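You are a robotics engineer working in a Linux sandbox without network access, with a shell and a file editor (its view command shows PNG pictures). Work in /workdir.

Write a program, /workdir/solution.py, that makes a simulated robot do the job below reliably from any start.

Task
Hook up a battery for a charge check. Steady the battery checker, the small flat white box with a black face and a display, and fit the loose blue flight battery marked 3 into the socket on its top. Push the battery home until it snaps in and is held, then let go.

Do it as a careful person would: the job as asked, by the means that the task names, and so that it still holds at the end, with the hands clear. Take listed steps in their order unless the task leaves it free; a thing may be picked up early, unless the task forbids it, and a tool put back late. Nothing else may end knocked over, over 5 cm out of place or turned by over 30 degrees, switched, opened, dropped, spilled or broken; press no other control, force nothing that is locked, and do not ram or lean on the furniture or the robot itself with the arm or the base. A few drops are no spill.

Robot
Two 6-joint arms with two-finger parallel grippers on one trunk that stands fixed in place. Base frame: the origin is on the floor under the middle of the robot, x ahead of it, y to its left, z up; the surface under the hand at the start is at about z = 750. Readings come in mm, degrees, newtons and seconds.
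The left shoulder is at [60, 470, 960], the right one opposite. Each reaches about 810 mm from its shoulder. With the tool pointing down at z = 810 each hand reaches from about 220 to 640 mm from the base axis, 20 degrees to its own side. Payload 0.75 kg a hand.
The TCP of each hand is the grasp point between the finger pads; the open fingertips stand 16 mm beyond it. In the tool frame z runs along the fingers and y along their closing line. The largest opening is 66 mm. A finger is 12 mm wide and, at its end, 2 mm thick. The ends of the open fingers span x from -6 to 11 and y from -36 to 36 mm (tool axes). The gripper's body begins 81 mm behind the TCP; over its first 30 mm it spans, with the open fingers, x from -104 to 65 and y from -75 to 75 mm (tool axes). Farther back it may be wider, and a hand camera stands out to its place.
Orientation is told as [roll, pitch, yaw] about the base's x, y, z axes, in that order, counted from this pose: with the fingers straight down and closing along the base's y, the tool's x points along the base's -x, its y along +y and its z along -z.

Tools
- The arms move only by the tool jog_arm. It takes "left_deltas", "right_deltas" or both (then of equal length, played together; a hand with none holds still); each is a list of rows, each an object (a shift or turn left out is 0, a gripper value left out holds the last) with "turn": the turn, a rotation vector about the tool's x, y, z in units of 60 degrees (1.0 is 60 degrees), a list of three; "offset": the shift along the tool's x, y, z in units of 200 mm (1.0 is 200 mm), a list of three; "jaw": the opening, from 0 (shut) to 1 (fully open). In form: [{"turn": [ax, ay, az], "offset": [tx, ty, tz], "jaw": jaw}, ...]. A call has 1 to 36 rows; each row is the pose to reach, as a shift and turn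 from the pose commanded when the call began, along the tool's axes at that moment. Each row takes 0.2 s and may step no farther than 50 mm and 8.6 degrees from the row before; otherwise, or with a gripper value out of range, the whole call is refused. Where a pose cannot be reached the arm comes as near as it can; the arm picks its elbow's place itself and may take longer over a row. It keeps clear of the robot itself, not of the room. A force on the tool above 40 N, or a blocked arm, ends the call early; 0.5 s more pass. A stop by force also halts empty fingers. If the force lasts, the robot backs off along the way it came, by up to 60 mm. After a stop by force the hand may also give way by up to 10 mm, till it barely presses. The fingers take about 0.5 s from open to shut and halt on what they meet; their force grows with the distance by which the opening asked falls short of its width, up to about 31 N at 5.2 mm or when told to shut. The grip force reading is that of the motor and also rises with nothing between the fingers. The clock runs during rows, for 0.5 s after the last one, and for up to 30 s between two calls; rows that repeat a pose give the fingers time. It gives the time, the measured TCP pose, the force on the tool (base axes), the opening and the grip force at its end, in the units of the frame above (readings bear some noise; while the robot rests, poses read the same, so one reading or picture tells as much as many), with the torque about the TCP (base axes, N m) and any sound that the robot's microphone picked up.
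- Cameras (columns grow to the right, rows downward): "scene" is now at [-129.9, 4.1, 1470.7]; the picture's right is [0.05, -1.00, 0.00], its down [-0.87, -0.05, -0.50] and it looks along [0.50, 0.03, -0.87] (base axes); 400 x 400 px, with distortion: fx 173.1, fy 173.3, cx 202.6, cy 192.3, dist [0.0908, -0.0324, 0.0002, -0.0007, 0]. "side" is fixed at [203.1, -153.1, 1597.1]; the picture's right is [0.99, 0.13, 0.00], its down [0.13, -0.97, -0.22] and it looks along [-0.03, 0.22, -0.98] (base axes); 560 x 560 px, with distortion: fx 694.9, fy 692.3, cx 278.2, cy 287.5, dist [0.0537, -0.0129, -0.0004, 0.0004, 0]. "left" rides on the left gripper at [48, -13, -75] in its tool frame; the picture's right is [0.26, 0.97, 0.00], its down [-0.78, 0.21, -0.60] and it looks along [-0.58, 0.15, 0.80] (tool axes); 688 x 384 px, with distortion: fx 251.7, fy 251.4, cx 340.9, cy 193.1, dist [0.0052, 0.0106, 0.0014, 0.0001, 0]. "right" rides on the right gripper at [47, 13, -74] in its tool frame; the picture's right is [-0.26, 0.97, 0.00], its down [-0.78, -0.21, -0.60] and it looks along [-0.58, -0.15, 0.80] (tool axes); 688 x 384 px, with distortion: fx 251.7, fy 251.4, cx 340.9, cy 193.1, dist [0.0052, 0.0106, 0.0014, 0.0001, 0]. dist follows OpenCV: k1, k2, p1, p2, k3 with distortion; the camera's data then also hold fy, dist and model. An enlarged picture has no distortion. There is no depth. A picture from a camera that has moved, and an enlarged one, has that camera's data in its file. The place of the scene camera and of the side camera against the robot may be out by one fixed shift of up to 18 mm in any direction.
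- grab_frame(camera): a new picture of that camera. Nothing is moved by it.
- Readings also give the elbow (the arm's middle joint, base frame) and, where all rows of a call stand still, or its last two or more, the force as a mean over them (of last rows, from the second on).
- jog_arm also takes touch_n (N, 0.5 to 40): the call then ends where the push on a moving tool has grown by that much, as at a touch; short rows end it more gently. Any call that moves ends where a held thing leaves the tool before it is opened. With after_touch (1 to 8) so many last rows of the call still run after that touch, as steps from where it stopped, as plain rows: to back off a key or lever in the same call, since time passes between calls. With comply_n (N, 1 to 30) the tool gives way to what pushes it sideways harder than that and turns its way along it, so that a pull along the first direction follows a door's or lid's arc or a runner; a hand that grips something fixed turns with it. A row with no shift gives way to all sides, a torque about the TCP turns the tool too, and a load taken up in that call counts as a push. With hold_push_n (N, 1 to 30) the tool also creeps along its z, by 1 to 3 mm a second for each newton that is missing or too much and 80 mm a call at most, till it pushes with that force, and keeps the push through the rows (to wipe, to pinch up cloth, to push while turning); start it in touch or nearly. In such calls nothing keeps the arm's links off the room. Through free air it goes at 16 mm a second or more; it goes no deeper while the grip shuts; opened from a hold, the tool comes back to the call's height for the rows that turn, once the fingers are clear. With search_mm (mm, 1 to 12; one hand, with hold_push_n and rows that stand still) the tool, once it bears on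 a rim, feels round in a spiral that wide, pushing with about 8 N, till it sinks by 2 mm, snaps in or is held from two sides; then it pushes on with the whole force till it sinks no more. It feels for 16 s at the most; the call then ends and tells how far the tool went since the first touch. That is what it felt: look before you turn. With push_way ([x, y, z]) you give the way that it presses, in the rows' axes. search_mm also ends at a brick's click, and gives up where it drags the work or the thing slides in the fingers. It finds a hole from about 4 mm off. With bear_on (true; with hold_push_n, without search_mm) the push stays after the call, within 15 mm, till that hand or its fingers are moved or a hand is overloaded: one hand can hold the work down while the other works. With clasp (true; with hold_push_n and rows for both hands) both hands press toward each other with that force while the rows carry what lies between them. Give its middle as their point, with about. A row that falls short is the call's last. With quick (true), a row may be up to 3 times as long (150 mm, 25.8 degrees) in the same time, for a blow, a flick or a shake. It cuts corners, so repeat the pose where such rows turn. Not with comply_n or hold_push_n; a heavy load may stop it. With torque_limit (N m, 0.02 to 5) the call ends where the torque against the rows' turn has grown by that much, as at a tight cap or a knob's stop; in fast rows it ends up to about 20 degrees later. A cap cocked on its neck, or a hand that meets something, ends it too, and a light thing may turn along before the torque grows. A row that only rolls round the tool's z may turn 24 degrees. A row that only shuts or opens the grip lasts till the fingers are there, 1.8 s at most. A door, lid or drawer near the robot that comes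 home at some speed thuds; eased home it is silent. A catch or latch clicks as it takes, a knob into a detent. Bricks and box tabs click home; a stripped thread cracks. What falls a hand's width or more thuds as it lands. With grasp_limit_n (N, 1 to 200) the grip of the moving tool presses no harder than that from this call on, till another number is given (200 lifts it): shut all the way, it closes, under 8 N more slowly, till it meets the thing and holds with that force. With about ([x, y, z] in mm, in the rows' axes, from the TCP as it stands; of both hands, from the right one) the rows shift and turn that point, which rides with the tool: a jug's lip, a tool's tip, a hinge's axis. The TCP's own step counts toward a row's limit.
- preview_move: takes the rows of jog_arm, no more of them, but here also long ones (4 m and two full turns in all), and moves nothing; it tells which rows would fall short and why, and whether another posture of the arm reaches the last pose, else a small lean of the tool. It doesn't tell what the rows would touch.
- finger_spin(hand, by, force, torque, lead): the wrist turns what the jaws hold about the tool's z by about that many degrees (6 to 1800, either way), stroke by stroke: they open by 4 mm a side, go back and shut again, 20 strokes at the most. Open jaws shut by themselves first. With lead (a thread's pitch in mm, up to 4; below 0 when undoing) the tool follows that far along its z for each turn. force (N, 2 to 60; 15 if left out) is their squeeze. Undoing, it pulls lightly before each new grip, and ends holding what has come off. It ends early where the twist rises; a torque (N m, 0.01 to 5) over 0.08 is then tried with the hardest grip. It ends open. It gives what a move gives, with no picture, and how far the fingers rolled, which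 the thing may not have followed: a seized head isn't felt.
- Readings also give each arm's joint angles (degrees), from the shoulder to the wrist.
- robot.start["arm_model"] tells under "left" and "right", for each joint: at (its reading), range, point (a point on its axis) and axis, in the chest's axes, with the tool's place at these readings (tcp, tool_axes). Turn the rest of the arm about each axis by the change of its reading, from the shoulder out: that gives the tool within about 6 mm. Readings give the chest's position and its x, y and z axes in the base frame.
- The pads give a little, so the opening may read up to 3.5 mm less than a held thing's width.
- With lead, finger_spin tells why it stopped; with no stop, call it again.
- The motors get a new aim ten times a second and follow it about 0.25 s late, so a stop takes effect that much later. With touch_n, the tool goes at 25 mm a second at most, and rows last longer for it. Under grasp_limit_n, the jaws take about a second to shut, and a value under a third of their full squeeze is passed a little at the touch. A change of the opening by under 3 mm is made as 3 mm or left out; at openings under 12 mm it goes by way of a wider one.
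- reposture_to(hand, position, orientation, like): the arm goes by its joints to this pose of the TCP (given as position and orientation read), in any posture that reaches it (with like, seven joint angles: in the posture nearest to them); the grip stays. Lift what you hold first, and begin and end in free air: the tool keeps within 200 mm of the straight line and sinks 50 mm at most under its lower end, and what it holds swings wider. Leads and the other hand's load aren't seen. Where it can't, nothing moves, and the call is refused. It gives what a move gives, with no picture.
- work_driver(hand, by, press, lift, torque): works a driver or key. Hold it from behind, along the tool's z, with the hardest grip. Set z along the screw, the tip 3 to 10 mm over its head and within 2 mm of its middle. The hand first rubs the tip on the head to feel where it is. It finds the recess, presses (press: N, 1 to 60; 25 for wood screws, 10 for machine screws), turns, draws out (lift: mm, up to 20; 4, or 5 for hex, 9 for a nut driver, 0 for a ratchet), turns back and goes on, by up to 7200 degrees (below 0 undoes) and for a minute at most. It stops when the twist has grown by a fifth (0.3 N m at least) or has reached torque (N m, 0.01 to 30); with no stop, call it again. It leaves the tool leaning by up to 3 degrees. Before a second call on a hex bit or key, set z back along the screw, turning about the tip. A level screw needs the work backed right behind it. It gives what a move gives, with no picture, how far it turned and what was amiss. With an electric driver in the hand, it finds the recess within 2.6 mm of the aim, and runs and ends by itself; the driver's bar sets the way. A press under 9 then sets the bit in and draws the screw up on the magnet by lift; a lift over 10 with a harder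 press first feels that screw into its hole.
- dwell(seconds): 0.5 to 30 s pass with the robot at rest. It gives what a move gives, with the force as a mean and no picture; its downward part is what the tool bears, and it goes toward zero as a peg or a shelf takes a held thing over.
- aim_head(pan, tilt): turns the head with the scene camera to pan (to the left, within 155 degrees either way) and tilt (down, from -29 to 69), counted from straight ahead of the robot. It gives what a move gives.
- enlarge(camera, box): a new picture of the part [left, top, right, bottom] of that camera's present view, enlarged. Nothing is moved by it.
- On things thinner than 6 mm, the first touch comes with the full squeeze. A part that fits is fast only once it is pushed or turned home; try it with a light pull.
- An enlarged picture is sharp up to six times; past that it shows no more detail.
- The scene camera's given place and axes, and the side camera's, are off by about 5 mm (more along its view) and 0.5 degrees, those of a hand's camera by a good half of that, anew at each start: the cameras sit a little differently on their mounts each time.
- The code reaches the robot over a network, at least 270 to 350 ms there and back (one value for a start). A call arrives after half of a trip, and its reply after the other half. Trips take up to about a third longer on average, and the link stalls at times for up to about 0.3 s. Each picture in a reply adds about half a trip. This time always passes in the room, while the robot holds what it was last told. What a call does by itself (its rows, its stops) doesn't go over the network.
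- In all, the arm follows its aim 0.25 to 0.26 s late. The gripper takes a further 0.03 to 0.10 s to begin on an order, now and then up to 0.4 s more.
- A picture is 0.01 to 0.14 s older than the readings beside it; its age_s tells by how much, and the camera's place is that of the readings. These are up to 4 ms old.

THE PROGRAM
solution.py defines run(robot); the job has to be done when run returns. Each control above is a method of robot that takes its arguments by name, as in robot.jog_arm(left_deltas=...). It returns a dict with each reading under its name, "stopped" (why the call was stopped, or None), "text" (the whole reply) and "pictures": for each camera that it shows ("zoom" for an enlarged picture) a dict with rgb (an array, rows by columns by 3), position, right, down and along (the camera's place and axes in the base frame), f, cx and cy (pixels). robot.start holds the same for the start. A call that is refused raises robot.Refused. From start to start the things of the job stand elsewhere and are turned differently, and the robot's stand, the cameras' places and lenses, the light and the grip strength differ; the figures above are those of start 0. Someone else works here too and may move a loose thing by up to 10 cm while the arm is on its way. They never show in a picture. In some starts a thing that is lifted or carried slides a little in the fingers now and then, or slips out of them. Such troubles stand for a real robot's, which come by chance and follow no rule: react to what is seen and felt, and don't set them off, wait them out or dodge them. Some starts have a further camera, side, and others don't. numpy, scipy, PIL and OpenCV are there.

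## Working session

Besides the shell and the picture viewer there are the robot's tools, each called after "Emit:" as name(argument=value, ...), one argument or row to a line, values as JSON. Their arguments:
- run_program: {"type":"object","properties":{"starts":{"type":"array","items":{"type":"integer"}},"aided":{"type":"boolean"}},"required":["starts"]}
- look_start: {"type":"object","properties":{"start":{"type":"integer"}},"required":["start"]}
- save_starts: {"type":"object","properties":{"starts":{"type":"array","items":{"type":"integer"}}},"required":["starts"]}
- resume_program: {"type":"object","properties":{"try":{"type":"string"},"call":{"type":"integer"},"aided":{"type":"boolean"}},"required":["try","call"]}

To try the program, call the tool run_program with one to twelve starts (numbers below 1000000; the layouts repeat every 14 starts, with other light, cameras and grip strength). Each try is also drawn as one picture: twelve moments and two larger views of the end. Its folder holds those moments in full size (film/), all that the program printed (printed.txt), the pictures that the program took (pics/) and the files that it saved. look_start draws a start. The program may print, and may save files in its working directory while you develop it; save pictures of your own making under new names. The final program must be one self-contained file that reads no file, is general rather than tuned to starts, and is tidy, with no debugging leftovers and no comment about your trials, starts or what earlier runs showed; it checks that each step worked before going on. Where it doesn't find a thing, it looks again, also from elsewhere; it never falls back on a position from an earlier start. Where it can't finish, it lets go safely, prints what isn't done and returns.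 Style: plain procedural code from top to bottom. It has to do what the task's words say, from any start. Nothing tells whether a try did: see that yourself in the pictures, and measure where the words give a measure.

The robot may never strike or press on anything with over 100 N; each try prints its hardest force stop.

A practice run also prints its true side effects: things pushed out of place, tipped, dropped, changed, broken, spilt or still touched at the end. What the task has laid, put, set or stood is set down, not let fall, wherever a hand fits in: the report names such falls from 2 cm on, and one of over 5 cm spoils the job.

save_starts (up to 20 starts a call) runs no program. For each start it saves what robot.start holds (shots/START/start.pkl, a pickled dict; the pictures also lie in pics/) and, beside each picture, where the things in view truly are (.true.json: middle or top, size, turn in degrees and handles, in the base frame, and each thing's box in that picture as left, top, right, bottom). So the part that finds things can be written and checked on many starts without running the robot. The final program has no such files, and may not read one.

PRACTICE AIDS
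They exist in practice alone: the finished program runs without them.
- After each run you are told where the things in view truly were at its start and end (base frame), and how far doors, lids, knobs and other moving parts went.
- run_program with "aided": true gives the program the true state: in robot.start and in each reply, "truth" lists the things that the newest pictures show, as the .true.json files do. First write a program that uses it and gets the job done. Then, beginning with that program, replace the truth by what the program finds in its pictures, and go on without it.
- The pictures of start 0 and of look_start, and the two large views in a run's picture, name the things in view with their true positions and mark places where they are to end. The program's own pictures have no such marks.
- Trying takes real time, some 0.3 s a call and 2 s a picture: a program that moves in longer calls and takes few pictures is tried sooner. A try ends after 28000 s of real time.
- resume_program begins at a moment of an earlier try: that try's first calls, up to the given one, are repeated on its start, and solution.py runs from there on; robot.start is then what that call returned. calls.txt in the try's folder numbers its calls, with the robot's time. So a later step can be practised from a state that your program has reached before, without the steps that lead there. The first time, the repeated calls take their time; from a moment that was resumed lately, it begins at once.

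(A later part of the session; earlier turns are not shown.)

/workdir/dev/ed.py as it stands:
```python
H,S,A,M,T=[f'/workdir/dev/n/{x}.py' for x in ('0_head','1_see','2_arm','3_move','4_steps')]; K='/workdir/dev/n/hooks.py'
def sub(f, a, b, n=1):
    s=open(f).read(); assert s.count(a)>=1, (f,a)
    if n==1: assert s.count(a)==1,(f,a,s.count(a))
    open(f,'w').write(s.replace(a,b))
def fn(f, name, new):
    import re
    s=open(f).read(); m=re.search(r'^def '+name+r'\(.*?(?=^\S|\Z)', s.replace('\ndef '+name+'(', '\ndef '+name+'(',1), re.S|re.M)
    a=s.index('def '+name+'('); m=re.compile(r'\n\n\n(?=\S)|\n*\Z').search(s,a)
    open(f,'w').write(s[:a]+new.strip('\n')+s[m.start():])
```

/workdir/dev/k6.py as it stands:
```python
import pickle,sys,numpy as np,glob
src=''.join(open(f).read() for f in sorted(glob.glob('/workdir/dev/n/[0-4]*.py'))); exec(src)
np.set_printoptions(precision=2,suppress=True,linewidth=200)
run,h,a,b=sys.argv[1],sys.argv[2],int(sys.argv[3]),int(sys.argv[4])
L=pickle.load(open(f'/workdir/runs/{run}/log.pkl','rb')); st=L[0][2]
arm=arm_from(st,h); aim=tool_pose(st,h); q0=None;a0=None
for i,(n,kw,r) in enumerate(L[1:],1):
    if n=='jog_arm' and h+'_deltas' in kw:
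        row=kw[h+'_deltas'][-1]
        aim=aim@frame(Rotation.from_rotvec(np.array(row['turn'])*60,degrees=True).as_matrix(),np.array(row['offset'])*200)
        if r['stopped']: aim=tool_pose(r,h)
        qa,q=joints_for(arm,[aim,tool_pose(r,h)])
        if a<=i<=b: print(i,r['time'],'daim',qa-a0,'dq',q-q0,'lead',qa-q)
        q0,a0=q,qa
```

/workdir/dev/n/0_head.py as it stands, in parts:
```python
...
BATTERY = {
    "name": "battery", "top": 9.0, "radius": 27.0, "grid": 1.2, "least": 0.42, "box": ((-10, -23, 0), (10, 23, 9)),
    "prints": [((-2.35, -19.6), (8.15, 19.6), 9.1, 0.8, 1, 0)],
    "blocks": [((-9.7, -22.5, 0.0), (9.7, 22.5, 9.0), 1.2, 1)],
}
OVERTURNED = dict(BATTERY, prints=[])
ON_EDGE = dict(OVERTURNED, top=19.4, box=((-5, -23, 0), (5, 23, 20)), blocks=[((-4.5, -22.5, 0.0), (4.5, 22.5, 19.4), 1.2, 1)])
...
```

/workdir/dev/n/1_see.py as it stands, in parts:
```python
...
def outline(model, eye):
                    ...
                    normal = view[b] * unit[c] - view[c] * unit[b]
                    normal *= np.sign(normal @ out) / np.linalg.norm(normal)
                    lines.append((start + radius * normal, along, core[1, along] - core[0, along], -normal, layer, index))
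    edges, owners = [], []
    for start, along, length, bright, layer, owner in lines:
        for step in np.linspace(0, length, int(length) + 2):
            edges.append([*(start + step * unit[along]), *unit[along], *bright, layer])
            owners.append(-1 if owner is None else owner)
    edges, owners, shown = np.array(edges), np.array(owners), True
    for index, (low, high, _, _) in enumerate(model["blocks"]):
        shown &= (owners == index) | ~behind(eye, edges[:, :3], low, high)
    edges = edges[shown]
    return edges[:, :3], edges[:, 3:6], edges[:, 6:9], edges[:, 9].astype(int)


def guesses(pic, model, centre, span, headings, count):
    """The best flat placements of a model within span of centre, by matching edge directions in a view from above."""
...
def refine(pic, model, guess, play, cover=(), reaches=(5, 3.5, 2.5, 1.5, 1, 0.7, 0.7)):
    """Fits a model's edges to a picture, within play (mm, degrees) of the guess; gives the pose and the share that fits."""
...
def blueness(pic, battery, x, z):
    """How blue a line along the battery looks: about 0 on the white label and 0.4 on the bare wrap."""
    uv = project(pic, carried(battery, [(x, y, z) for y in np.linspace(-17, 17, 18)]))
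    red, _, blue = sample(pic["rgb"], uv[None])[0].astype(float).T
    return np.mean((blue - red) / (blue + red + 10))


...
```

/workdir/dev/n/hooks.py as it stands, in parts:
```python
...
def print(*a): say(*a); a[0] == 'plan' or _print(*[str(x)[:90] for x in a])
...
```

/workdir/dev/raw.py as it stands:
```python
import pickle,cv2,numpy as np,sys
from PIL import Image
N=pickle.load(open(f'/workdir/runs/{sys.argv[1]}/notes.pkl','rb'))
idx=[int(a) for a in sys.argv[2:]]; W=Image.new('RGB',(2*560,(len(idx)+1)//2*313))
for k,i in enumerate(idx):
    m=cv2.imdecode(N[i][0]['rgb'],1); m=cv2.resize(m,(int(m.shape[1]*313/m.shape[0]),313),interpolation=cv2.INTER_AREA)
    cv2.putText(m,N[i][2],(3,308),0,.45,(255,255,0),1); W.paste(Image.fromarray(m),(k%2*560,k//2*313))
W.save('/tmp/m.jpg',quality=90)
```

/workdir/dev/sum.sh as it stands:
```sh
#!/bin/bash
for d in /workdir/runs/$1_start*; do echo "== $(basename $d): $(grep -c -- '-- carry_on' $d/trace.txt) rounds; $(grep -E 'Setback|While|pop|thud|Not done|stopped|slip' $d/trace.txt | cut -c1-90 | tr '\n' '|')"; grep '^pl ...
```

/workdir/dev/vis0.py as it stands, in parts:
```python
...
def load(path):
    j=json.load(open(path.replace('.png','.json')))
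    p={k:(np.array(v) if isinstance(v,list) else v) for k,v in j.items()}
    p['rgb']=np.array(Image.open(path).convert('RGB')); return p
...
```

Emit:
run_program(
  starts=[12,13,15,20],
)

```text
start 12: the program ran to its end; ended at 1289 s after 554 calls; force stops 0; side effects: none; picture: runs/026_start12/film.png
truly, at the start (base frame, mm): battery checker middle [299.0, -69.0, 764.0], turned 161.0 degrees; white remote elevator stick middle [515.0, 280.0, 803.0], turned to 0.0 degrees (shut 0.0, open 22.0); white remote right steering trim button middle [496.0, 279.0, 786.0], slid to -0.0 (shut 0.0, open 1.0); white remote left steering trim button middle [495.0, 293.0, 786.0], slid to -0.0 (shut 0.0, open 1.0); white remote flight mode switch middle [490.0, 325.0, 787.0], slid to 4.0 (shut 0.0, open 8.0); white remote aileron gimbal middle [515.0, 280.0, 786.0], turned to 0.0 degrees (shut -22.0, open 22.0); white remote power button middle [508.0, 326.0, 786.0], slid to -0.0 (shut 0.0, open 1.0); white remote throttle stick middle [502.0, 369.0, 802.0], turned to -0.0 degrees (shut 0.0, open 32.0); remote control middle [488.0, 324.0, 768.0], turned -85.0 degrees; number 3 flight battery middle [300.0, 150.0, 754.0], turned -90.0 degrees; white remote rudder gimbal middle [508.0, 369.0, 786.0], turned to 0.0 degrees (shut -22.0, open 22.0); bench scale tare button middle [474.0, -105.0, 769.0], slid to -0.0 (shut 0.0, open 2.0); bench scale middle [560.0, -50.0, 759.0], turned -90.0 degrees; starboard sport plane propeller middle [717.0, 228.0, 796.0], turned to -0.0 degrees (shut 0.0, open 360.0); balsa sheet middle [540.0, -280.0, 753.0], turned -96.0 degrees; port sport plane propeller middle [711.0, 100.0, 796.0], turned to -0.0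 degrees (shut 0.0, open 360.0)
truly, at the end (base frame, mm): battery checker middle [300.0, -68.0, 764.0], turned 161.0 degrees; white remote left steering trim button middle [495.0, 293.0, 786.0], slid to -0.0 (shut 0.0, open 1.0); white remote flight mode switch middle [490.0, 325.0, 787.0], slid to 4.0 (shut 0.0, open 8.0); white remote elevator stick middle [515.0, 280.0, 803.0], turned to 0.0 degrees (shut 0.0, open 22.0); white remote throttle stick middle [502.0, 369.0, 802.0], turned to -0.0 degrees (shut 0.0, open 32.0); remote control middle [488.0, 324.0, 768.0], turned -85.0 degrees; white remote power button middle [508.0, 326.0, 786.0], slid to -0.0 (shut 0.0, open 1.0); white remote aileron gimbal middle [515.0, 280.0, 786.0], turned to 0.0 degrees (shut -22.0, open 22.0); white remote rudder gimbal middle [508.0, 369.0, 786.0], turned to 0.0 degrees (shut -22.0, open 22.0); bench scale tare button middle [474.0, -105.0, 769.0], slid to -0.0 (shut 0.0, open 2.0); balsa sheet middle [540.0, -280.0, 753.0], turned -96.0 degrees; plywood doubler middle [475.0, -480.0, 751.0], turned -79.0 degrees; number 3 flight battery middle [388.0, 17.0, 754.0], turned -38.0 degrees; balsa offcut middle [615.0, -395.0, 753.0], turned -15.0 degrees; bench scale middle [560.0, -50.0, 759.0], turned -90.0 degrees; sanding block middle [620.0, -450.0, 765.0], turned -10.0 degrees
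truly, parts that move: white remote elevator stick turns from 0 (shut) to 22 (open) degrees: 0 at the start, 0 to 0 on the way, 0 at the end; white remote right steering trim button slides from 0 (shut) to 1 (open) mm: -0 at the start, -0 to -0 on the way, -0 at the end; white remote left steering trim button slides from 0 (shut) to 1 (open) mm: -0 at the start, -0 to -0 on the way, -0 at the end; white remote flight mode switch slides from 0 (shut) to 8 (open) mm: 4 at the start, 4 to 4 on the way, 4 at the end; white remote aileron gimbal turns from -22 (shut) to 22 (open) degrees: 0 at the start, 0 to 0 on the way, 0 at the end; white remote power button slides from 0 (shut) to 1 (open) mm: -0 at the start, -0 to -0 on the way, -0 at the end; white remote throttle stick turns from 0 (shut) to 32 (open) degrees: -0 at the start, -0 to -0 on the way, -0 at the end; white remote rudder gimbal turns from -22 (shut) to 22 (open) degrees: 0 at the start, 0 to 0 on the way, 0 at the end
Setback: dropped for the test
Setback: the left camera does not find the battery where it was
Setback: the battery is not to be seen
Setback: the left camera does not find the battery where it was
Setback: the battery is not to be seen
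Setback: the left camera does not find the battery where it was
Setback: the battery is not to be seen
Setback: the left camera does not find the battery where it was
Setback: the left camera does not find the battery where it was
Setback: the battery is not to be seen
Setback: the left camera does not find the battery where it was
Setback: the fingers have not shut on the battery
Setback: the left hand has come to rest on something else
Setback: the left hand has come to rest on something else
Not done: the battery is not fitted (the left hand has come to rest on something else).
cpu 282

start 13: the program ran to its end; ended at 699 s after 356 calls; force stops 0; side effects: none; picture: runs/026_start13/film.png
truly, at the start (base frame, mm): battery checker middle [272.0, -91.0, 764.0], turned 132.0 degrees; number 3 flight battery middle [350.0, 100.0, 754.0], turned -90.0 degrees; white remote elevator stick middle [565.0, 230.0, 803.0], turned to 0.0 degrees (shut 0.0, open 22.0); white remote aileron gimbal middle [565.0, 230.0, 786.0], turned to 0.0 degrees (shut -22.0, open 22.0); white remote flight mode switch middle [540.0, 275.0, 787.0], slid to 4.0 (shut 0.0, open 8.0); white remote power button middle [558.0, 276.0, 786.0], slid to -0.0 (shut 0.0, open 1.0); remote control middle [538.0, 274.0, 768.0], turned -85.0 degrees; white remote throttle stick middle [552.0, 319.0, 802.0], turned to -0.0 degrees (shut 0.0, open 32.0); white remote rudder gimbal middle [558.0, 319.0, 786.0], turned to 0.0 degrees (shut -22.0, open 22.0); bench scale tare button middle [524.0, -155.0, 769.0], slid to -0.0 (shut 0.0, open 2.0); bench scale middle [610.0, -100.0, 759.0], turned -90.0 degrees; starboard sport plane propeller middle [767.0, 178.0, 796.0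], turned to -0.0 degrees (shut 0.0, open 360.0); port sport plane propeller middle [761.0, 50.0, 796.0], turned to -0.0 degrees (shut 0.0, open 360.0); balsa sheet middle [590.0, -330.0, 753.0], turned -96.0 degrees
truly, at the end (base frame, mm): battery checker middle [344.0, -38.0, 764.0], turned 133.0 degrees; white remote flight mode switch middle [540.0, 275.0, 787.0], slid to 4.0 (shut 0.0, open 8.0); white remote throttle stick middle [552.0, 319.0, 802.0], turned to -0.0 degrees (shut 0.0, open 32.0); remote control middle [538.0, 274.0, 768.0], turned -85.0 degrees; white remote power button middle [558.0, 276.0, 786.0], slid to -0.0 (shut 0.0, open 1.0); white remote elevator stick middle [565.0, 230.0, 803.0], turned to 0.0 degrees (shut 0.0, open 22.0); white remote rudder gimbal middle [558.0, 319.0, 786.0], turned to 0.0 degrees (shut -22.0, open 22.0); white remote aileron gimbal middle [565.0, 230.0, 786.0], turned to 0.0 degrees (shut -22.0, open 22.0); bench scale tare button middle [524.0, -155.0, 769.0], slid to -0.0 (shut 0.0, open 2.0); number 3 flight battery middle [326.0, -16.0, 775.0], turned 132.0 degrees; balsa sheet middle [590.0, -330.0, 753.0], turned -96.0 degrees; plywood doubler middle [525.0, -530.0, 751.0], turned -79.0 degrees; bench scale middle [610.0, -100.0, 759.0], turned -90.0 degrees; foam offcut middle [524.0, -634.0, 753.0], turned -70.0 degrees; sanding block middle [670.0, -500.0, 765.0], turned -10.0 degrees; spare wing panel middle [745.0, -330.0, 754.0], turned -90.0 degrees
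truly, parts that move: white remote elevator stick turns from 0 (shut) to 22 (open) degrees: 0 at the start, 0 to 0 on the way, 0 at the end; white remote aileron gimbal turns from -22 (shut) to 22 (open) degrees: 0 at the start, 0 to 0 on the way, 0 at the end; white remote flight mode switch slides from 0 (shut) to 8 (open) mm: 4 at the start, 4 to 4 on the way, 4 at the end; white remote power button slides from 0 (shut) to 1 (open) mm: -0 at the start, -0 to -0 on the way, -0 at the end; white remote throttle stick turns from 0 (shut) to 32 (open) degrees: -0 at the start, -0 to -0 on the way, -0 at the end; white remote rudder gimbal turns from -22 (shut) to 22 (open) degrees: 0 at the start, 0 to 0 on the way, 0 at the end; bench scale tare button slides from 0 (shut) to 2 (open) mm: -0 at the start, -0 to -0 on the way, -0 at the end; starboard sport plane propeller turns from 0 (shut) to 360 (open) degrees: -0 at the start, -0 to -0 on the way, -0 at the end
Setback: the right camera does not find the checker where it was
Setback: dropped for the test
Setback: the left camera does not find the battery where it was
The battery is home and held, and the display shows its charge.
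cpu 86

start 15: the program ran to its end; ended at 315 s after 170 calls; force stops 0; side effects: none; picture: runs/026_start15/film.png
truly, at the start (base frame, mm): battery checker middle [314.0, 24.0, 764.0], turned 177.0 degrees; white remote throttle stick middle [452.0, 369.0, 802.0], turned to -0.0 degrees (shut 0.0, open 32.0); white remote left turning trim button middle [438.0, 371.0, 786.0], slid to -0.0 (shut 0.0, open 1.0); white remote right turning trim button middle [439.0, 358.0, 786.0], slid to -0.0 (shut 0.0, open 1.0); white remote light button middle [449.0, 349.0, 786.0], slid to -0.0 (shut 0.0, open 1.0); white remote rudder gimbal middle [458.0, 369.0, 786.0], turned to 0.0 degrees (shut -22.0, open 22.0); white remote flight mode switch middle [440.0, 325.0, 787.0], slid to 4.0 (shut 0.0, open 8.0); white remote rate button middle [462.0, 348.0, 786.0], slid to -0.0 (shut 0.0, open 1.0); white remote power button middle [458.0, 326.0, 786.0], slid to -0.0 (shut 0.0, open 1.0); white remote nose-up trim button middle [453.0, 303.0, 786.0], slid to -0.0 (shut 0.0, open 1.0); white remote elevator stick middle [465.0, 280.0, 803.0], turned to 0.0 degrees (shut 0.0, open 22.0); white remote left steering trim button middle [445.0, 293.0, 786.0], slid to -0.0 (shut 0.0, open 1.0); white remote nose-down trim button middle [466.0, 306.0, 786.0], slid to -0.0 (shut 0.0, open 1.0); remote control middle [438.0, 324.0, 768.0], turned -85.0 degrees; white remote right steering trim button middle [446.0, 279.0, 786.0], slid to -0.0 (shut 0.0, open 1.0); white remote aileron gimbal middle [465.0, 280.0, 786.0], turned to 0.0 degrees (shut -22.0, open 22.0)
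truly, at the end (base frame, mm): battery checker middle [278.0, 92.0, 764.0], turned 174.0 degrees; white remote left steering trim button middle [445.0, 293.0, 786.0], slid to -0.0 (shut 0.0, open 1.0); white remote right steering trim button middle [446.0, 279.0, 786.0], slid to -0.0 (shut 0.0, open 1.0); white remote elevator stick middle [465.0, 280.0, 803.0], turned to 0.0 degrees (shut 0.0, open 22.0); white remote flight mode switch middle [440.0, 325.0, 787.0], slid to 4.0 (shut 0.0, open 8.0); white remote nose-up trim button middle [453.0, 303.0, 786.0], slid to -0.0 (shut 0.0, open 1.0); white remote right turning trim button middle [439.0, 358.0, 786.0], slid to -0.0 (shut 0.0, open 1.0); white remote aileron gimbal middle [465.0, 280.0, 786.0], turned to 0.0 degrees (shut -22.0, open 22.0); white remote power button middle [458.0, 326.0, 786.0], slid to -0.0 (shut 0.0, open 1.0); white remote throttle stick middle [452.0, 369.0, 802.0], turned to -0.0 degrees (shut 0.0, open 32.0); white remote light button middle [449.0, 349.0, 786.0], slid to -0.0 (shut 0.0, open 1.0); white remote nose-down trim button middle [466.0, 306.0, 786.0], slid to -0.0 (shut 0.0, open 1.0); white remote left turning trim button middle [438.0, 371.0, 786.0], slid to -0.0 (shut 0.0, open 1.0); remote control middle [438.0, 324.0, 768.0], turned -85.0 degrees; white remote rate button middle [462.0, 348.0, 786.0], slid to -0.0 (shut 0.0, open 1.0); white remote rudder gimbal middle [458.0, 369.0, 786.0], turned to 0.0 degrees (shut -22.0, open 22.0)
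truly, parts that move: white remote throttle stick turns from 0 (shut) to 32 (open) degrees: -0 at the start, -0 to -0 on the way, -0 at the end; white remote left turning trim button slides from 0 (shut) to 1 (open) mm: -0 at the start, -0 to -0 on the way, -0 at the end; white remote right turning trim button slides from 0 (shut) to 1 (open) mm: -0 at the start, -0 to -0 on the way, -0 at the end; white remote light button slides from 0 (shut) to 1 (open) mm: -0 at the start, -0 to -0 on the way, -0 at the end; white remote rudder gimbal turns from -22 (shut) to 22 (open) degrees: 0 at the start, 0 to 0 on the way, 0 at the end; white remote flight mode switch slides from 0 (shut) to 8 (open) mm: 4 at the start, 4 to 4 on the way, 4 at the end; white remote rate button slides from 0 (shut) to 1 (open) mm: -0 at the start, -0 to -0 on the way, -0 at the end; white remote power button slides from 0 (shut) to 1 (open) mm: -0 at the start, -0 to -0 on the way, -0 at the end
Setback: the checker has been moved
Setback: dropped for the test
The battery is home and held, and the display shows its charge.
cpu 28

start 20: the program ran to its end; ended at 574 s after 306 calls; force stops 0; side effects: none; picture: runs/026_start20/film.png
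truly, at the start (base frame, mm): battery checker middle [285.0, -45.0, 764.0], turned -21.0 degrees; number 3 flight battery middle [300.0, 100.0, 754.0], turned -90.0 degrees; bench scale tare button middle [474.0, -155.0, 769.0], slid to -0.0 (shut 0.0, open 2.0); white remote elevator stick middle [515.0, 230.0, 803.0], turned to 0.0 degrees (shut 0.0, open 22.0); white remote aileron gimbal middle [515.0, 230.0, 786.0], turned to 0.0 degrees (shut -22.0, open 22.0); white remote flight mode switch middle [490.0, 275.0, 787.0], slid to 4.0 (shut 0.0, open 8.0); bench scale middle [560.0, -100.0, 759.0], turned -90.0 degrees; white remote power button middle [508.0, 276.0, 786.0], slid to -0.0 (shut 0.0, open 1.0); remote control middle [488.0, 274.0, 768.0], turned -85.0 degrees; white remote throttle stick middle [502.0, 319.0, 802.0], turned to -0.0 degrees (shut 0.0, open 32.0); white remote rudder gimbal middle [508.0, 319.0, 786.0], turned to 0.0 degrees (shut -22.0, open 22.0); balsa sheet middle [540.0, -330.0, 753.0], turned -96.0 degrees; balsa offcut middle [689.0, -44.0, 753.0], turned -98.0 degrees; port sport plane propeller middle [711.0, 50.0, 796.0], turned to -0.0 degrees (shut 0.0, open 360.0)
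truly, at the end (base frame, mm): battery checker middle [287.0, -45.0, 764.0], turned -21.0 degrees; white remote flight mode switch middle [490.0, 275.0, 787.0], slid to 4.0 (shut 0.0, open 8.0); white remote throttle stick middle [502.0, 319.0, 802.0], turned to -0.0 degrees (shut 0.0, open 32.0); remote control middle [488.0, 274.0, 768.0], turned -85.0 degrees; white remote power button middle [508.0, 276.0, 786.0], slid to -0.0 (shut 0.0, open 1.0); white remote elevator stick middle [515.0, 230.0, 803.0], turned to 0.0 degrees (shut 0.0, open 22.0); white remote rudder gimbal middle [508.0, 319.0, 786.0], turned to 0.0 degrees (shut -22.0, open 22.0); white remote aileron gimbal middle [515.0, 230.0, 786.0], turned to 0.0 degrees (shut -22.0, open 22.0); bench scale tare button middle [474.0, -155.0, 769.0], slid to -0.0 (shut 0.0, open 2.0); number 3 flight battery middle [312.0, -57.0, 775.0], turned -21.0 degrees; balsa sheet middle [540.0, -330.0, 753.0], turned -96.0 degrees; plywood doubler middle [475.0, -530.0, 751.0], turned -79.0 degrees; bench scale middle [560.0, -100.0, 759.0], turned -90.0 degrees; spare wing panel middle [695.0, -330.0, 754.0], turned -90.0 degrees; sanding block middle [620.0, -500.0, 765.0], turned -10.0 degrees; foam offcut middle [474.0, -634.0, 753.0], turned -70.0 degrees
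truly, parts that move: bench scale tare button slides from 0 (shut) to 2 (open) mm: -0 at the start, -0 to -0 on the way, -0 at the end; white remote elevator stick turns from 0 (shut) to 22 (open) degrees: 0 at the start, 0 to 0 on the way, 0 at the end; white remote aileron gimbal turns from -22 (shut) to 22 (open) degrees: 0 at the start, 0 to 0 on the way, 0 at the end; white remote flight mode switch slides from 0 (shut) to 8 (open) mm: 4 at the start, 4 to 4 on the way, 4 at the end; white remote power button slides from 0 (shut) to 1 (open) mm: -0 at the start, -0 to -0 on the way, -0 at the end; white remote throttle stick turns from 0 (shut) to 32 (open) degrees: -0 at the start, -0 to -0 on the way, -0 at the end; white remote rudder gimbal turns from -22 (shut) to 22 (open) degrees: 0 at the start, 0 to 0 on the way, 0 at the end; port sport plane propeller turns from 0 (shut) to 360 (open) degrees: -0 at the start, -0 to -0 on the way, -0 at the end
Setback: dropped for the test
The battery is home and held, and the display shows its charge.
cpu 63
```

```bash
cd /workdir && dev/sum.sh 026 | cut -c1-700; grep DROP runs/026*/trace.txt
```

```text
== 026_start12: 16 rounds; Setback: dropped for the test|Setback: the left camera does not find the battery where it was|Setback: the battery is not to be seen|Setback: the left camera does not find the battery where it was|Setback: the battery is not to be seen|Setback: the left camera does not find the battery where it was|Setback: the battery is not to be seen|Setback: the left camera does not find the battery where it was|Setback: the left camera does not find the battery where it was|Setback: the battery is not to be seen|Setback: the left camera does not find the battery where it was|Setback: the fingers have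 not shut on the battery|Setback: the left hand has come to rest on something 
plan left (-90, 12) 39 22 True [-38.3  3|plan left (-90, 12) 39 22 False [-44.4  |plan left (-90, 12) 39 22 False [-44.4  |plan left (-90, 12) 39 22 False [-44.4  |plan left (-90, 12) 39 22 False [-44.4  |plan left (-90, 12) 39 22 True [-44.4  3|plan left (-90, 12) 39 22 True [-44.4  3|plan left (-90, 12) 39 22 True [-44.4  3|depth left -1.7 depth right -6.0 depth left -1.1 depth left -1.8 depth left -11.0 
== 026_start13: 7 rounds; Setback: the right camera does not find the checker where it was|Setback: dropped for the test|Setback: the left camera does not find the battery where it was|
plan left (-90, 0) 27 23 True [-47.9  26|plan left (-90, 0) 30 22 True [-40.3  34|plan left (-90, 0) 25 23 True [-43.9  32|plan left (-90, 0) 25 23 True [-43.9  32|depth left -2.2 depth right -8.7 depth left -3.2 depth left -9.3 depth left -3.5 depth left -4.1 depth right -5.7 
== 026_start15: 3 rounds; Setback: the checker has been moved|Setback: dropped for the test|
plan left (-90, 12) 38 22 True [-36.2  3|plan left (-90, 12) 30 22 True [-38.3  3|plan left (-90, 0) 23 22 True [-44.4  31|depth left -1.5 depth right -0.8 depth left -1.6 depth right -1.2 
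== 026_start20: 5 rounds; Setback: dropped for the test|
plan left (-90, -12) 13 27 True [ -9.2 -|plan left (-90, -24) 14 27 True [ -6.5 -|depth left -3.1 depth right -1.3 depth left -2.7 depth left -1.0 depth left -2.5 depth left -5.6 depth right -0.5 
runs/026_start12/trace.txt:DROP at 19 -14 30
runs/026_start13/trace.txt:DROP at 18 20 -10
runs/026_start15/trace.txt:DROP at 2 4 -30
runs/026_start20/trace.txt:DROP at 17 21 39
```

```bash
cd /workdir && sed -E 's/ +/ /g; s/\[ /[/g; s/ t[0-9]+ / /' runs/026_start12/trace.txt | sed -n '/DROP/,$p' | grep -v "scene C" | grep -v "B0.[0-2]" | grep -v -E "draw_back|carry_on" | cut -c1-92 | awk 'NR<=22 || /grasp|touch|depth|Setback: the (f|left h)/ || /left B0.[5-9]/' | head -70
```

```text
DROP at 19 -14 30
Setback: dropped for the test
18 c66 scene B0.51 [234.9 -45.8 750. ] [-0. 0. 157.6]
19 c67 scene B0.48 [234.8 -46.1 750.1] [-0. 0.1 157.8]
plan left (-90, 12) 39 22 False [-44.4 31.3 31.5] [138.1 -21.1 8.1]
-- grasp c67 left (0, 0)
20 c70 left B0.32 [229. -57.5 754.4] [-0.1 0.2 159.2] tip [-4. -4. 62.]
21 c71 left B0.31 [228.5 -57.3 752.9] [-0.1 0.3 159.3] tip [-4.6 -4. 63.5]
Setback: the left camera does not find the battery where it was
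33 c98 right B0.31 [217.1 -55.7 749.8] [0.1 0. 157. ] tip [-116.2 -24.4 159.1]
34 c99 right B0.37 [219.5 -55.5 749. ] [0.2 -0.1 156.9] tip [-113.8 -23.3 160.1]
36 c101 right B0.44 [229.1 -58.6 750.3] [-0.3 -0.1 -23.1] tip [104.2 22.3 158.6]
37 c102 right B0.41 [228.2 -58.2 749.6] [0.4 0.1 -23.5] tip [104.6 24.7 159.3]
Setback: the battery is not to be seen
46 c118 scene B0.53 [234.7 -46.1 750. ] [-0. 0. 157.8]
47 c119 scene B0.49 [234.8 -46.3 750. ] [-0. 0.1 157.8]
plan left (-90, 12) 39 22 False [-44.4 31.3 31.5] [138.1 -21.1 8.1]
-- grasp c119 left (0, 0)
48 c122 left B0.31 [229.2 -57.6 754.2] [-0. 0.3 159.3] tip [-3.7 -3.6 62.6]
Setback: the left camera does not find the battery where it was
61 c150 right B0.32 [217.2 -55.9 750.6] [0.1 0. 156.9] tip [-116.2 -25.4 158. ]
62 c151 right B0.36 [219.4 -55.5 749.5] [0.3 -0.1 156.9] tip [-114. -23.4 159.4]
-- grasp c171 left (0, 0)
-- grasp c222 left (0, 0)
-- grasp c259 left (0, -18)
122 c262 left B0.94 [226.3 -57.9 750.2] [2.2 -2.1 159.9] tip [15.1 6.9 66.5]
123 c265 left B0.96 [229.3 -57.4 752.2] [3. -3.3 160.4] tip [5.9 0.8 22.2]
124 c268 left B0.99 [229.1 -58.2 752.7] [3. -3.5 160.2] tip [1.2 1.6 34. ]
touch left [9.2 5.8 4.5 1.3 -0.1 -0.1 -0.1] Fz [4 4 4 6 6 10 13]
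126 c278 left B0.91 [230.8 -57. 752.7] [3.1 -3.8 159.9] tip [0.8 0.4 1.5]
depth left -1.1
127 c282 left B0.90 [230.1 -57.1 752.5] [3.2 -4.1 160. ] tip [-0.2 -0.5 2.6]
touch left [14.6 12.6 10.7 7.4 5.7 3. -1.1 -2.9 -5.2 -7.7 -9.9 -12. -12.1 -12.2] Fz [5 4 4 4
-- grasp c324 left (180, 38)
140 c327 left B0.52 [386.6 26.5 759.6] [0.3 0.5 -0.3] tip [38.8 -0.9 61.2]
141 c328 left B0.51 [386.7 26.7 760.2] [0.1 0.3 -0.2] tip [38.9 -1.4 60.5]
-- grasp c385 left (180, 38)
177 c388 left B0.54 [386.6 26.8 758.5] [-0.2 0. -0.3] tip [36. -1.1 62.2]
178 c389 left B0.54 [386.7 26.8 757.7] [-0.2 -0.3 -0.2] tip [36.2 -1. 62.8]
-- grasp c428 left (0, 0)
200 c430 left B0.95 [389. 17.6 750.9] [-2. 0.5 -0.1] tip [-0.2 4. 66.3]
201 c432 left B0.96 [390.6 19.6 750.8] [-2.6 0.3 0. ] tip [-1.4 -3.1 32. ]
202 c434 left B0.96 [391.6 20.7 750.9] [-2.7 0.1 0.3] tip [-1.5 -1.7 15.4]
touch left [8.5 6.8 4.3 1.5 0.8 0.7 0.4] Fz [4 5 5 5 9 11 13]
203 c442 left B0.96 [392.3 21.5 750.7] [-2.9 -0.2 0.4] tip [-0.4 -0.9 0.6]
depth left -1.8
204 c444 left B0.96 [391.7 21.6 751.8] [-2.9 -0.2 0.3] tip [0.6 -0.1 0.3]
205 c447 left B0.96 [391.7 21.5 751.7] [-2.9 -0.3 0.4] tip [-0.2 -0. -0.1]
206 c450 left B0.96 [391.3 20.9 751.6] [-2.9 -0.1 0.3] tip [1.5 -0.7 5.8]
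207 c453 left B0.96 [391.8 21.4 751.5] [-2.9 -0.2 0.4] tip [-0.4 -1.5 2.1]
touch left [5.4 3. 0. -2.3 -5.9 -8.4 -11. -11.6 -11.7 -12. ] Fz [6 6 6 6 7 8 8 9 10 12]
208 c479 left B0.96 [391.7 18.5 797.3] [-2.5 -0.3 0.5] tip [1.1 1.3 4.4]
-- grasp c484 left (-90, 12)
213 c486 left B0.90 [382.8 12.4 749.6] [-0.3 0.9 -36.1] tip [26.7 15.6 67.1]
touch left [9.4 7.7 7.9 8.1] Fz [-6 -4 -4 -2]
216 c496 left B0.98 [383.6 17.5 748.6] [-3.9 0.2 -34.7] tip [1. -5. 9.3]
depth left -11.0
Setback: the fingers have not shut on the battery
-- grasp c512 left (-90, 12)
222 c514 left B0.94 [382.1 18.1 758.3] [-0.8 0.6 -35. ] tip [1.3 2.7 63.7]
touch left [8.1 8.1 7.4 7.3] Fz [-4 -4 -4 -2]
Setback: the left hand has come to rest on something else
-- grasp c536 left (-90, 12)
230 c538 left B0.96 [381.9 17.8 757.8] [-0.7 0.5 -35. ] tip [0.7 2.7 63.8]
touch left [8.3 7.3 7.1 7.2] Fz [-6 -4 -3 -2]
Setback: the left hand has come to rest on something else
```

```bash
cd /workdir && python3 dev/raw.py 026_start12 19 20 122 140 200 216; python3 dev/k6.py 026_start12 left 485 497 | sed 's/daim.*dq/dq/'; grep -n "^2[01][0-9] " runs/026_start12/trace.txt | sed -E 's/ +/ /g' | sed -n '14,18p' | cut -c1-120
```

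```text
485 1161.0 dq [-21.75 -64.2  -89.22  11.4   28.94 105.22] lead [-0.09  1.55  3.39 -0.27 -1.98  0.  ]
487 1164.5 dq [ -2.36   4.64  19.1   -0.82 -11.34  -5.45] lead [-0.19  2.53  1.35 -0.53 -0.9  -0.13]
488 1166.7 dq [-0.06  0.43 -2.91 -0.34  1.68 -0.07] lead [-0.13  2.81  1.56 -0.46 -1.21  0.23]
490 1169.5 dq [ 0.81  0.7   4.13 -1.66 -3.91  0.41] lead [ 0.13  2.53  1.24 -0.58 -0.85  0.04]
492 1172.3 dq [ 0.64  0.58  2.71 -1.3  -3.51  0.05] lead [ 0.13  2.55  1.54 -0.48 -0.97 -0.01]
493 1173.6 dq [ 0.04 -0.03  0.29  0.01 -0.32 -0.  ] lead [ 0.09  2.36  1.33 -0.49 -0.94 -0.04]
494 1174.9 dq [ 0.01  0.   -0.03 -0.    0.04  0.01] lead [ 0.09  2.14  1.43 -0.48 -1.26 -0.09]
495 1176.1 dq [ 0.    0.02 -0.02 -0.01 -0.19  0.01] lead [ 0.08  1.91  1.51 -0.46 -1.35 -0.14]
497 1178.1 dq [ 0.03  0.03 -0.73  0.15  0.62 -0.01] lead [-0.03  0.16  0.7  -0.16 -0.41  0.04]
292:213 c486 t1161 left B0.90 [382.8 12.4 749.6] [ -0.3 0.9 -36.1] tip [26.7 15.6 67.1]
293:214 c489 t1167 left B1.00 [381.7 16.4 748.6] [ -2.1 1.6 -35.1] tip [ 3. -7.8 35.1]
294:215 c491 t1170 left B1.00 [382.7 17.1 748.7] [ -3.7 0.7 -35. ] tip [-0.2 -5.9 19.6]
296:216 c496 t1176 left B0.98 [383.6 17.5 748.6] [ -3.9 0.2 -34.7] tip [ 1. -5. 9.3]
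298:217 c500 t1182 left B1.00 [385. 21.7 756.5] [ -4.8 -0.7 -34.8] tip [ 0.3 -2.3 3.3]
```

View /tmp/m.jpg

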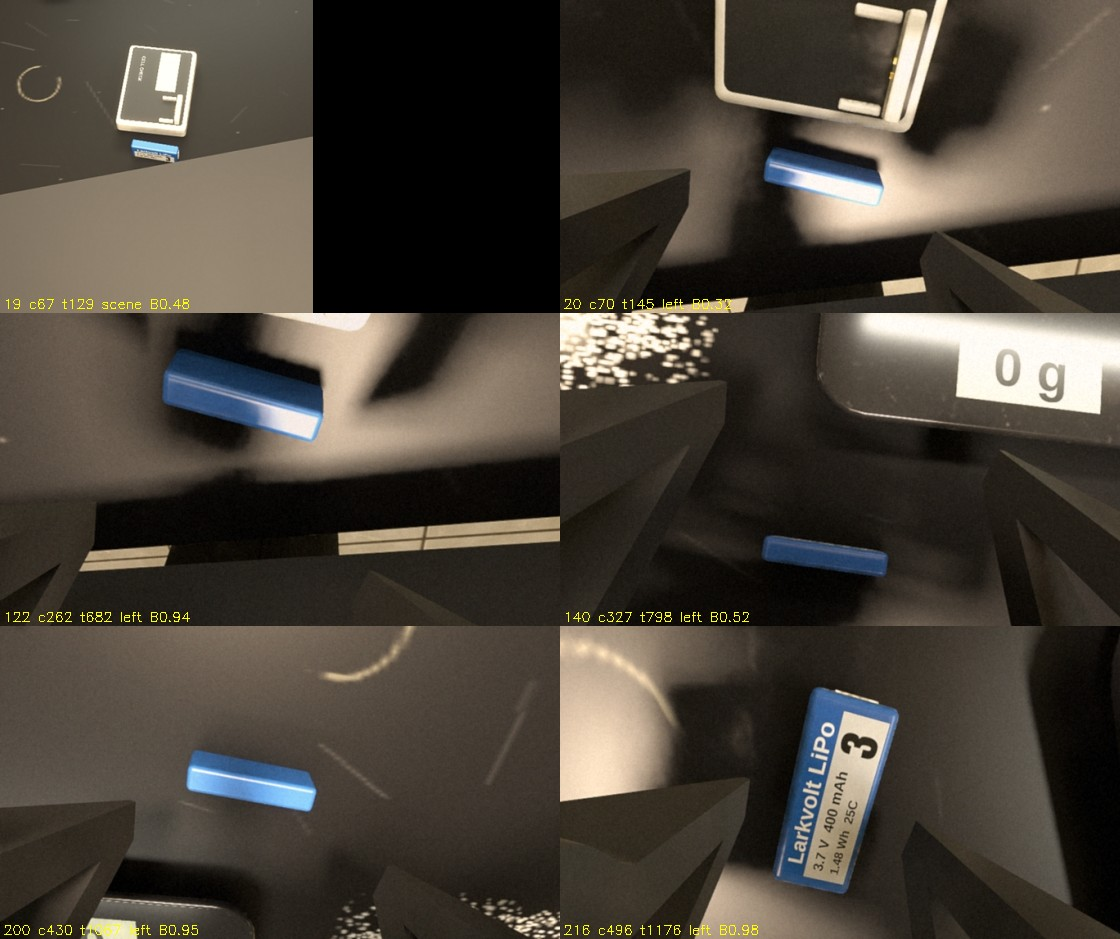

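```bash
cd /workdir && cat > dev/s3.py <<'EOF'
import pickle,sys,glob,numpy as np
src=''.join(open(f).read() for f in sorted(glob.glob('/workdir/dev/n/[0-4]*.py'))); exec(src)
LABEL=dict(BATTERY,blocks=[])
cases=[('O','025_start0',[16,17,54,55,56,101,143]),('E','025_start0',[174,175]),('E','026_start12',[20,48,122,123,140,200]),('B','026_start12',[213,222]),
 ('B','024_start20',[4,5]),('B','024_start13',[4]),('B','024_start23',[4]),('B','024_start28',[4]),('B','020_start7',[4,35]),('B','024_start19',[4,16,32]),('B','024_start11',[4])]
for kind,run,idx in cases:
    N=pickle.load(open(f'/workdir/runs/{run}/notes.pkl','rb'))
    for i in idx:
        pic,fits,text,r=N[i]; pic=dict(pic,rgb=cv2.imdecode(pic['rgb'],1)); c=fits['B'][0][:3,3].copy(); c[2]=750 if c[2]<765 else 770
        out=[]
        for model in (BATTERY,OVERTURNED,ON_EDGE):
            F=[refine(pic,model,g,(8,8,8,3,3,8),(),(5,3,2,1.5,1,.7)) for g in guesses(pic,model,c,25,range(0,360,6),8)]
            p,s=max(F,key=lambda f:f[1]); out.append(s)
            if model is BATTERY: lab=refine(pic,LABEL,p,(.1,)*6,(),(.7,))[1]; col=[blueness(pic,p,x,9) for x in (-5,5)]
        print(kind,run[:3],i,'B %.2f O %.2f E %.2f'%tuple(out),'label %.2f'%lab,'col %.2f %.2f'%tuple(col))
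EOF
python3 dev/s3.py | paste - -
```

```text
Traceback (most recent call last):
  File "/workdir/dev/s3.py", line 14, in <module>
    if model is BATTERY: lab=refine(pic,LABEL,p,(.1,)*6,(),(.7,))[1]; col=[blueness(pic,p,x,9) for x in (-5,5)]
                             ~~~~~~^^^^^^^^^^^^^^^^^^^^^^^^^^^^^^
  File "<string>", line 249, in refine
  File "<string>", line 208, in edge_offsets
  File "<string>", line 71, in carried
ValueError: matmul: Input operand 1 has a mismatch in its core dimension 0, with gufunc signature (n?,k),(k,m?)->(n?,m?) (size 3 is different from 10)
```

```bash
cd /workdir && python3 dev/k6.py 026_start12 left 440 486 | sed 's/daim.*lead/lead/' | awk 'NR%2==0' | cut -c1-60 | paste - -; grep -n "!" runs/026_start12/trace.txt | cut -c1-200 | head; grep -c reposture runs/026_start12/calls.txt
```

```text
441 1082.9 lead [ 0.09 -0.81  1.03 -0.41 -1.4  -0.36]	445 1087.8 lead [ 0.04  2.05  1.32 -0.49 -0.87  0.37]
448 1092.5 lead [ 0.01  1.99  0.51 -0.24 -0.25  0.08]	451 1097.3 lead [-0.12  0.07  0.78 -0.3  -0.81  0.1 ]
454 1101.5 lead [ 0.01  0.05  0.25 -0.31 -0.24  0.04]	456 1105.8 lead [-0.03  2.37  0.42 -0.24 -0.24  0.  ]
458 1110.4 lead [ 0.01  2.51  0.58 -0.53 -0.57  0.14]	461 1117.0 lead [-0.21 -0.53  0.67  1.49 -0.53 -1.98]
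463 1121.1 lead [-0.26 -0.52  0.05  0.08 -0.13 -0.5 ]	465 1123.6 lead [-0.2  -0.55 -0.08  0.19 -0.15 -0.59]
467 1126.0 lead [-0.21 -0.52 -0.06  0.83  0.02 -1.26]	469 1128.5 lead [-0.2  -0.52 -0.08  0.61  0.09 -1.04]
471 1130.9 lead [-0.18 -0.9   0.01  0.69 -0.09 -1.  ]	473 1133.5 lead [-0.03 -0.49  0.17  0.96  0.13 -1.5 ]
475 1137.9 lead [-0.02  1.82  0.8   0.61 -0.34 -0.85]	477 1145.7 lead [ 0.36  0.93  0.51 -0.27  0.25  0.38]
485 1161.0 lead [-0.09  1.55  3.39 -0.27 -1.98  0.  ]	
0
```

```bash
cd /workdir && cat > /tmp/e.py <<'EOF'
exec(open('/workdir/dev/ed.py').read())
sub(S,"np.array(edges), np.array(owners), True","np.array(edges), np.array(owners), np.ones(len(edges), bool)")
EOF
python3 /tmp/e.py; python3 dev/s3.py | paste - -
```

```text
O 025 16 B 0.68 O 1.00 E 0.48 label 0.40 col 0.27 0.35	O 025 17 B 0.75 O 1.00 E 0.56 label 0.40 col 0.37 0.43
O 025 54 B 0.74 O 1.00 E 0.42 label 0.40 col 0.19 0.24	O 025 55 B 0.78 O 0.94 E 0.46 label 0.54 col 0.44 0.30
O 025 56 B 0.80 O 1.00 E 0.50 label 0.53 col 0.45 0.17	O 025 101 B 0.72 O 1.00 E 0.61 label 0.31 col 0.44 0.49
O 025 143 B 0.68 O 1.00 E 0.60 label 0.28 col 0.28 0.29	E 025 174 B 0.49 O 0.39 E 0.70 label 0.63 col -0.04 0.29
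E 025 175 B 0.50 O 0.38 E 0.72 label 0.67 col -0.04 0.28	E 026 20 B 0.32 O 0.44 E 0.82 label 0.26 col -0.12 0.07
E 026 48 B 0.28 O 0.44 E 0.82 label 0.07 col -0.12 0.02	E 026 122 B 0.38 O 0.43 E 0.96 label 0.40 col -0.18 0.21
E 026 123 B 0.73 O 0.70 E 0.95 label 0.80 col 0.47 0.21	E 026 140 B 0.37 O 0.48 E 0.69 label 0.80 col -0.15 0.20
E 026 200 B 0.42 O 0.45 E 0.94 label 0.40 col -0.11 0.07	B 026 213 B 0.65 O 0.74 E 0.45 label 0.52 col -0.13 -0.07
B 026 222 B 0.95 O 0.99 E 0.60 label 0.90 col 0.09 -0.10	B 024 4 B 0.67 O 0.95 E 0.39 label 0.50 col -0.00 0.00
B 024 5 B 0.81 O 0.89 E 0.42 label 0.69 col 0.03 -0.00	B 024 4 B 0.74 O 0.96 E 0.47 label 0.45 col 0.00 -0.00
B 024 4 B 0.72 O 0.94 E 0.44 label 0.40 col 0.00 -0.00	B 024 4 B 0.73 O 0.95 E 0.44 label 0.42 col -0.02 -0.03
B 020 4 B 0.72 O 0.95 E 0.46 label 0.41 col -0.02 -0.02	B 020 35 B 0.90 O 1.00 E 0.69 label 0.68 col 0.14 -0.03
B 024 4 B 0.97 O 0.77 E 0.44 label 1.00 col 0.18 -0.08	B 024 16 B 0.89 O 1.00 E 0.57 label 0.74 col 0.02 -0.03
B 024 32 B 0.87 O 0.92 E 0.27 label 0.81 col 0.18 -0.07	B 024 4 B 0.87 O 1.00 E 0.44 label 0.68 col 0.06 -0.02
```

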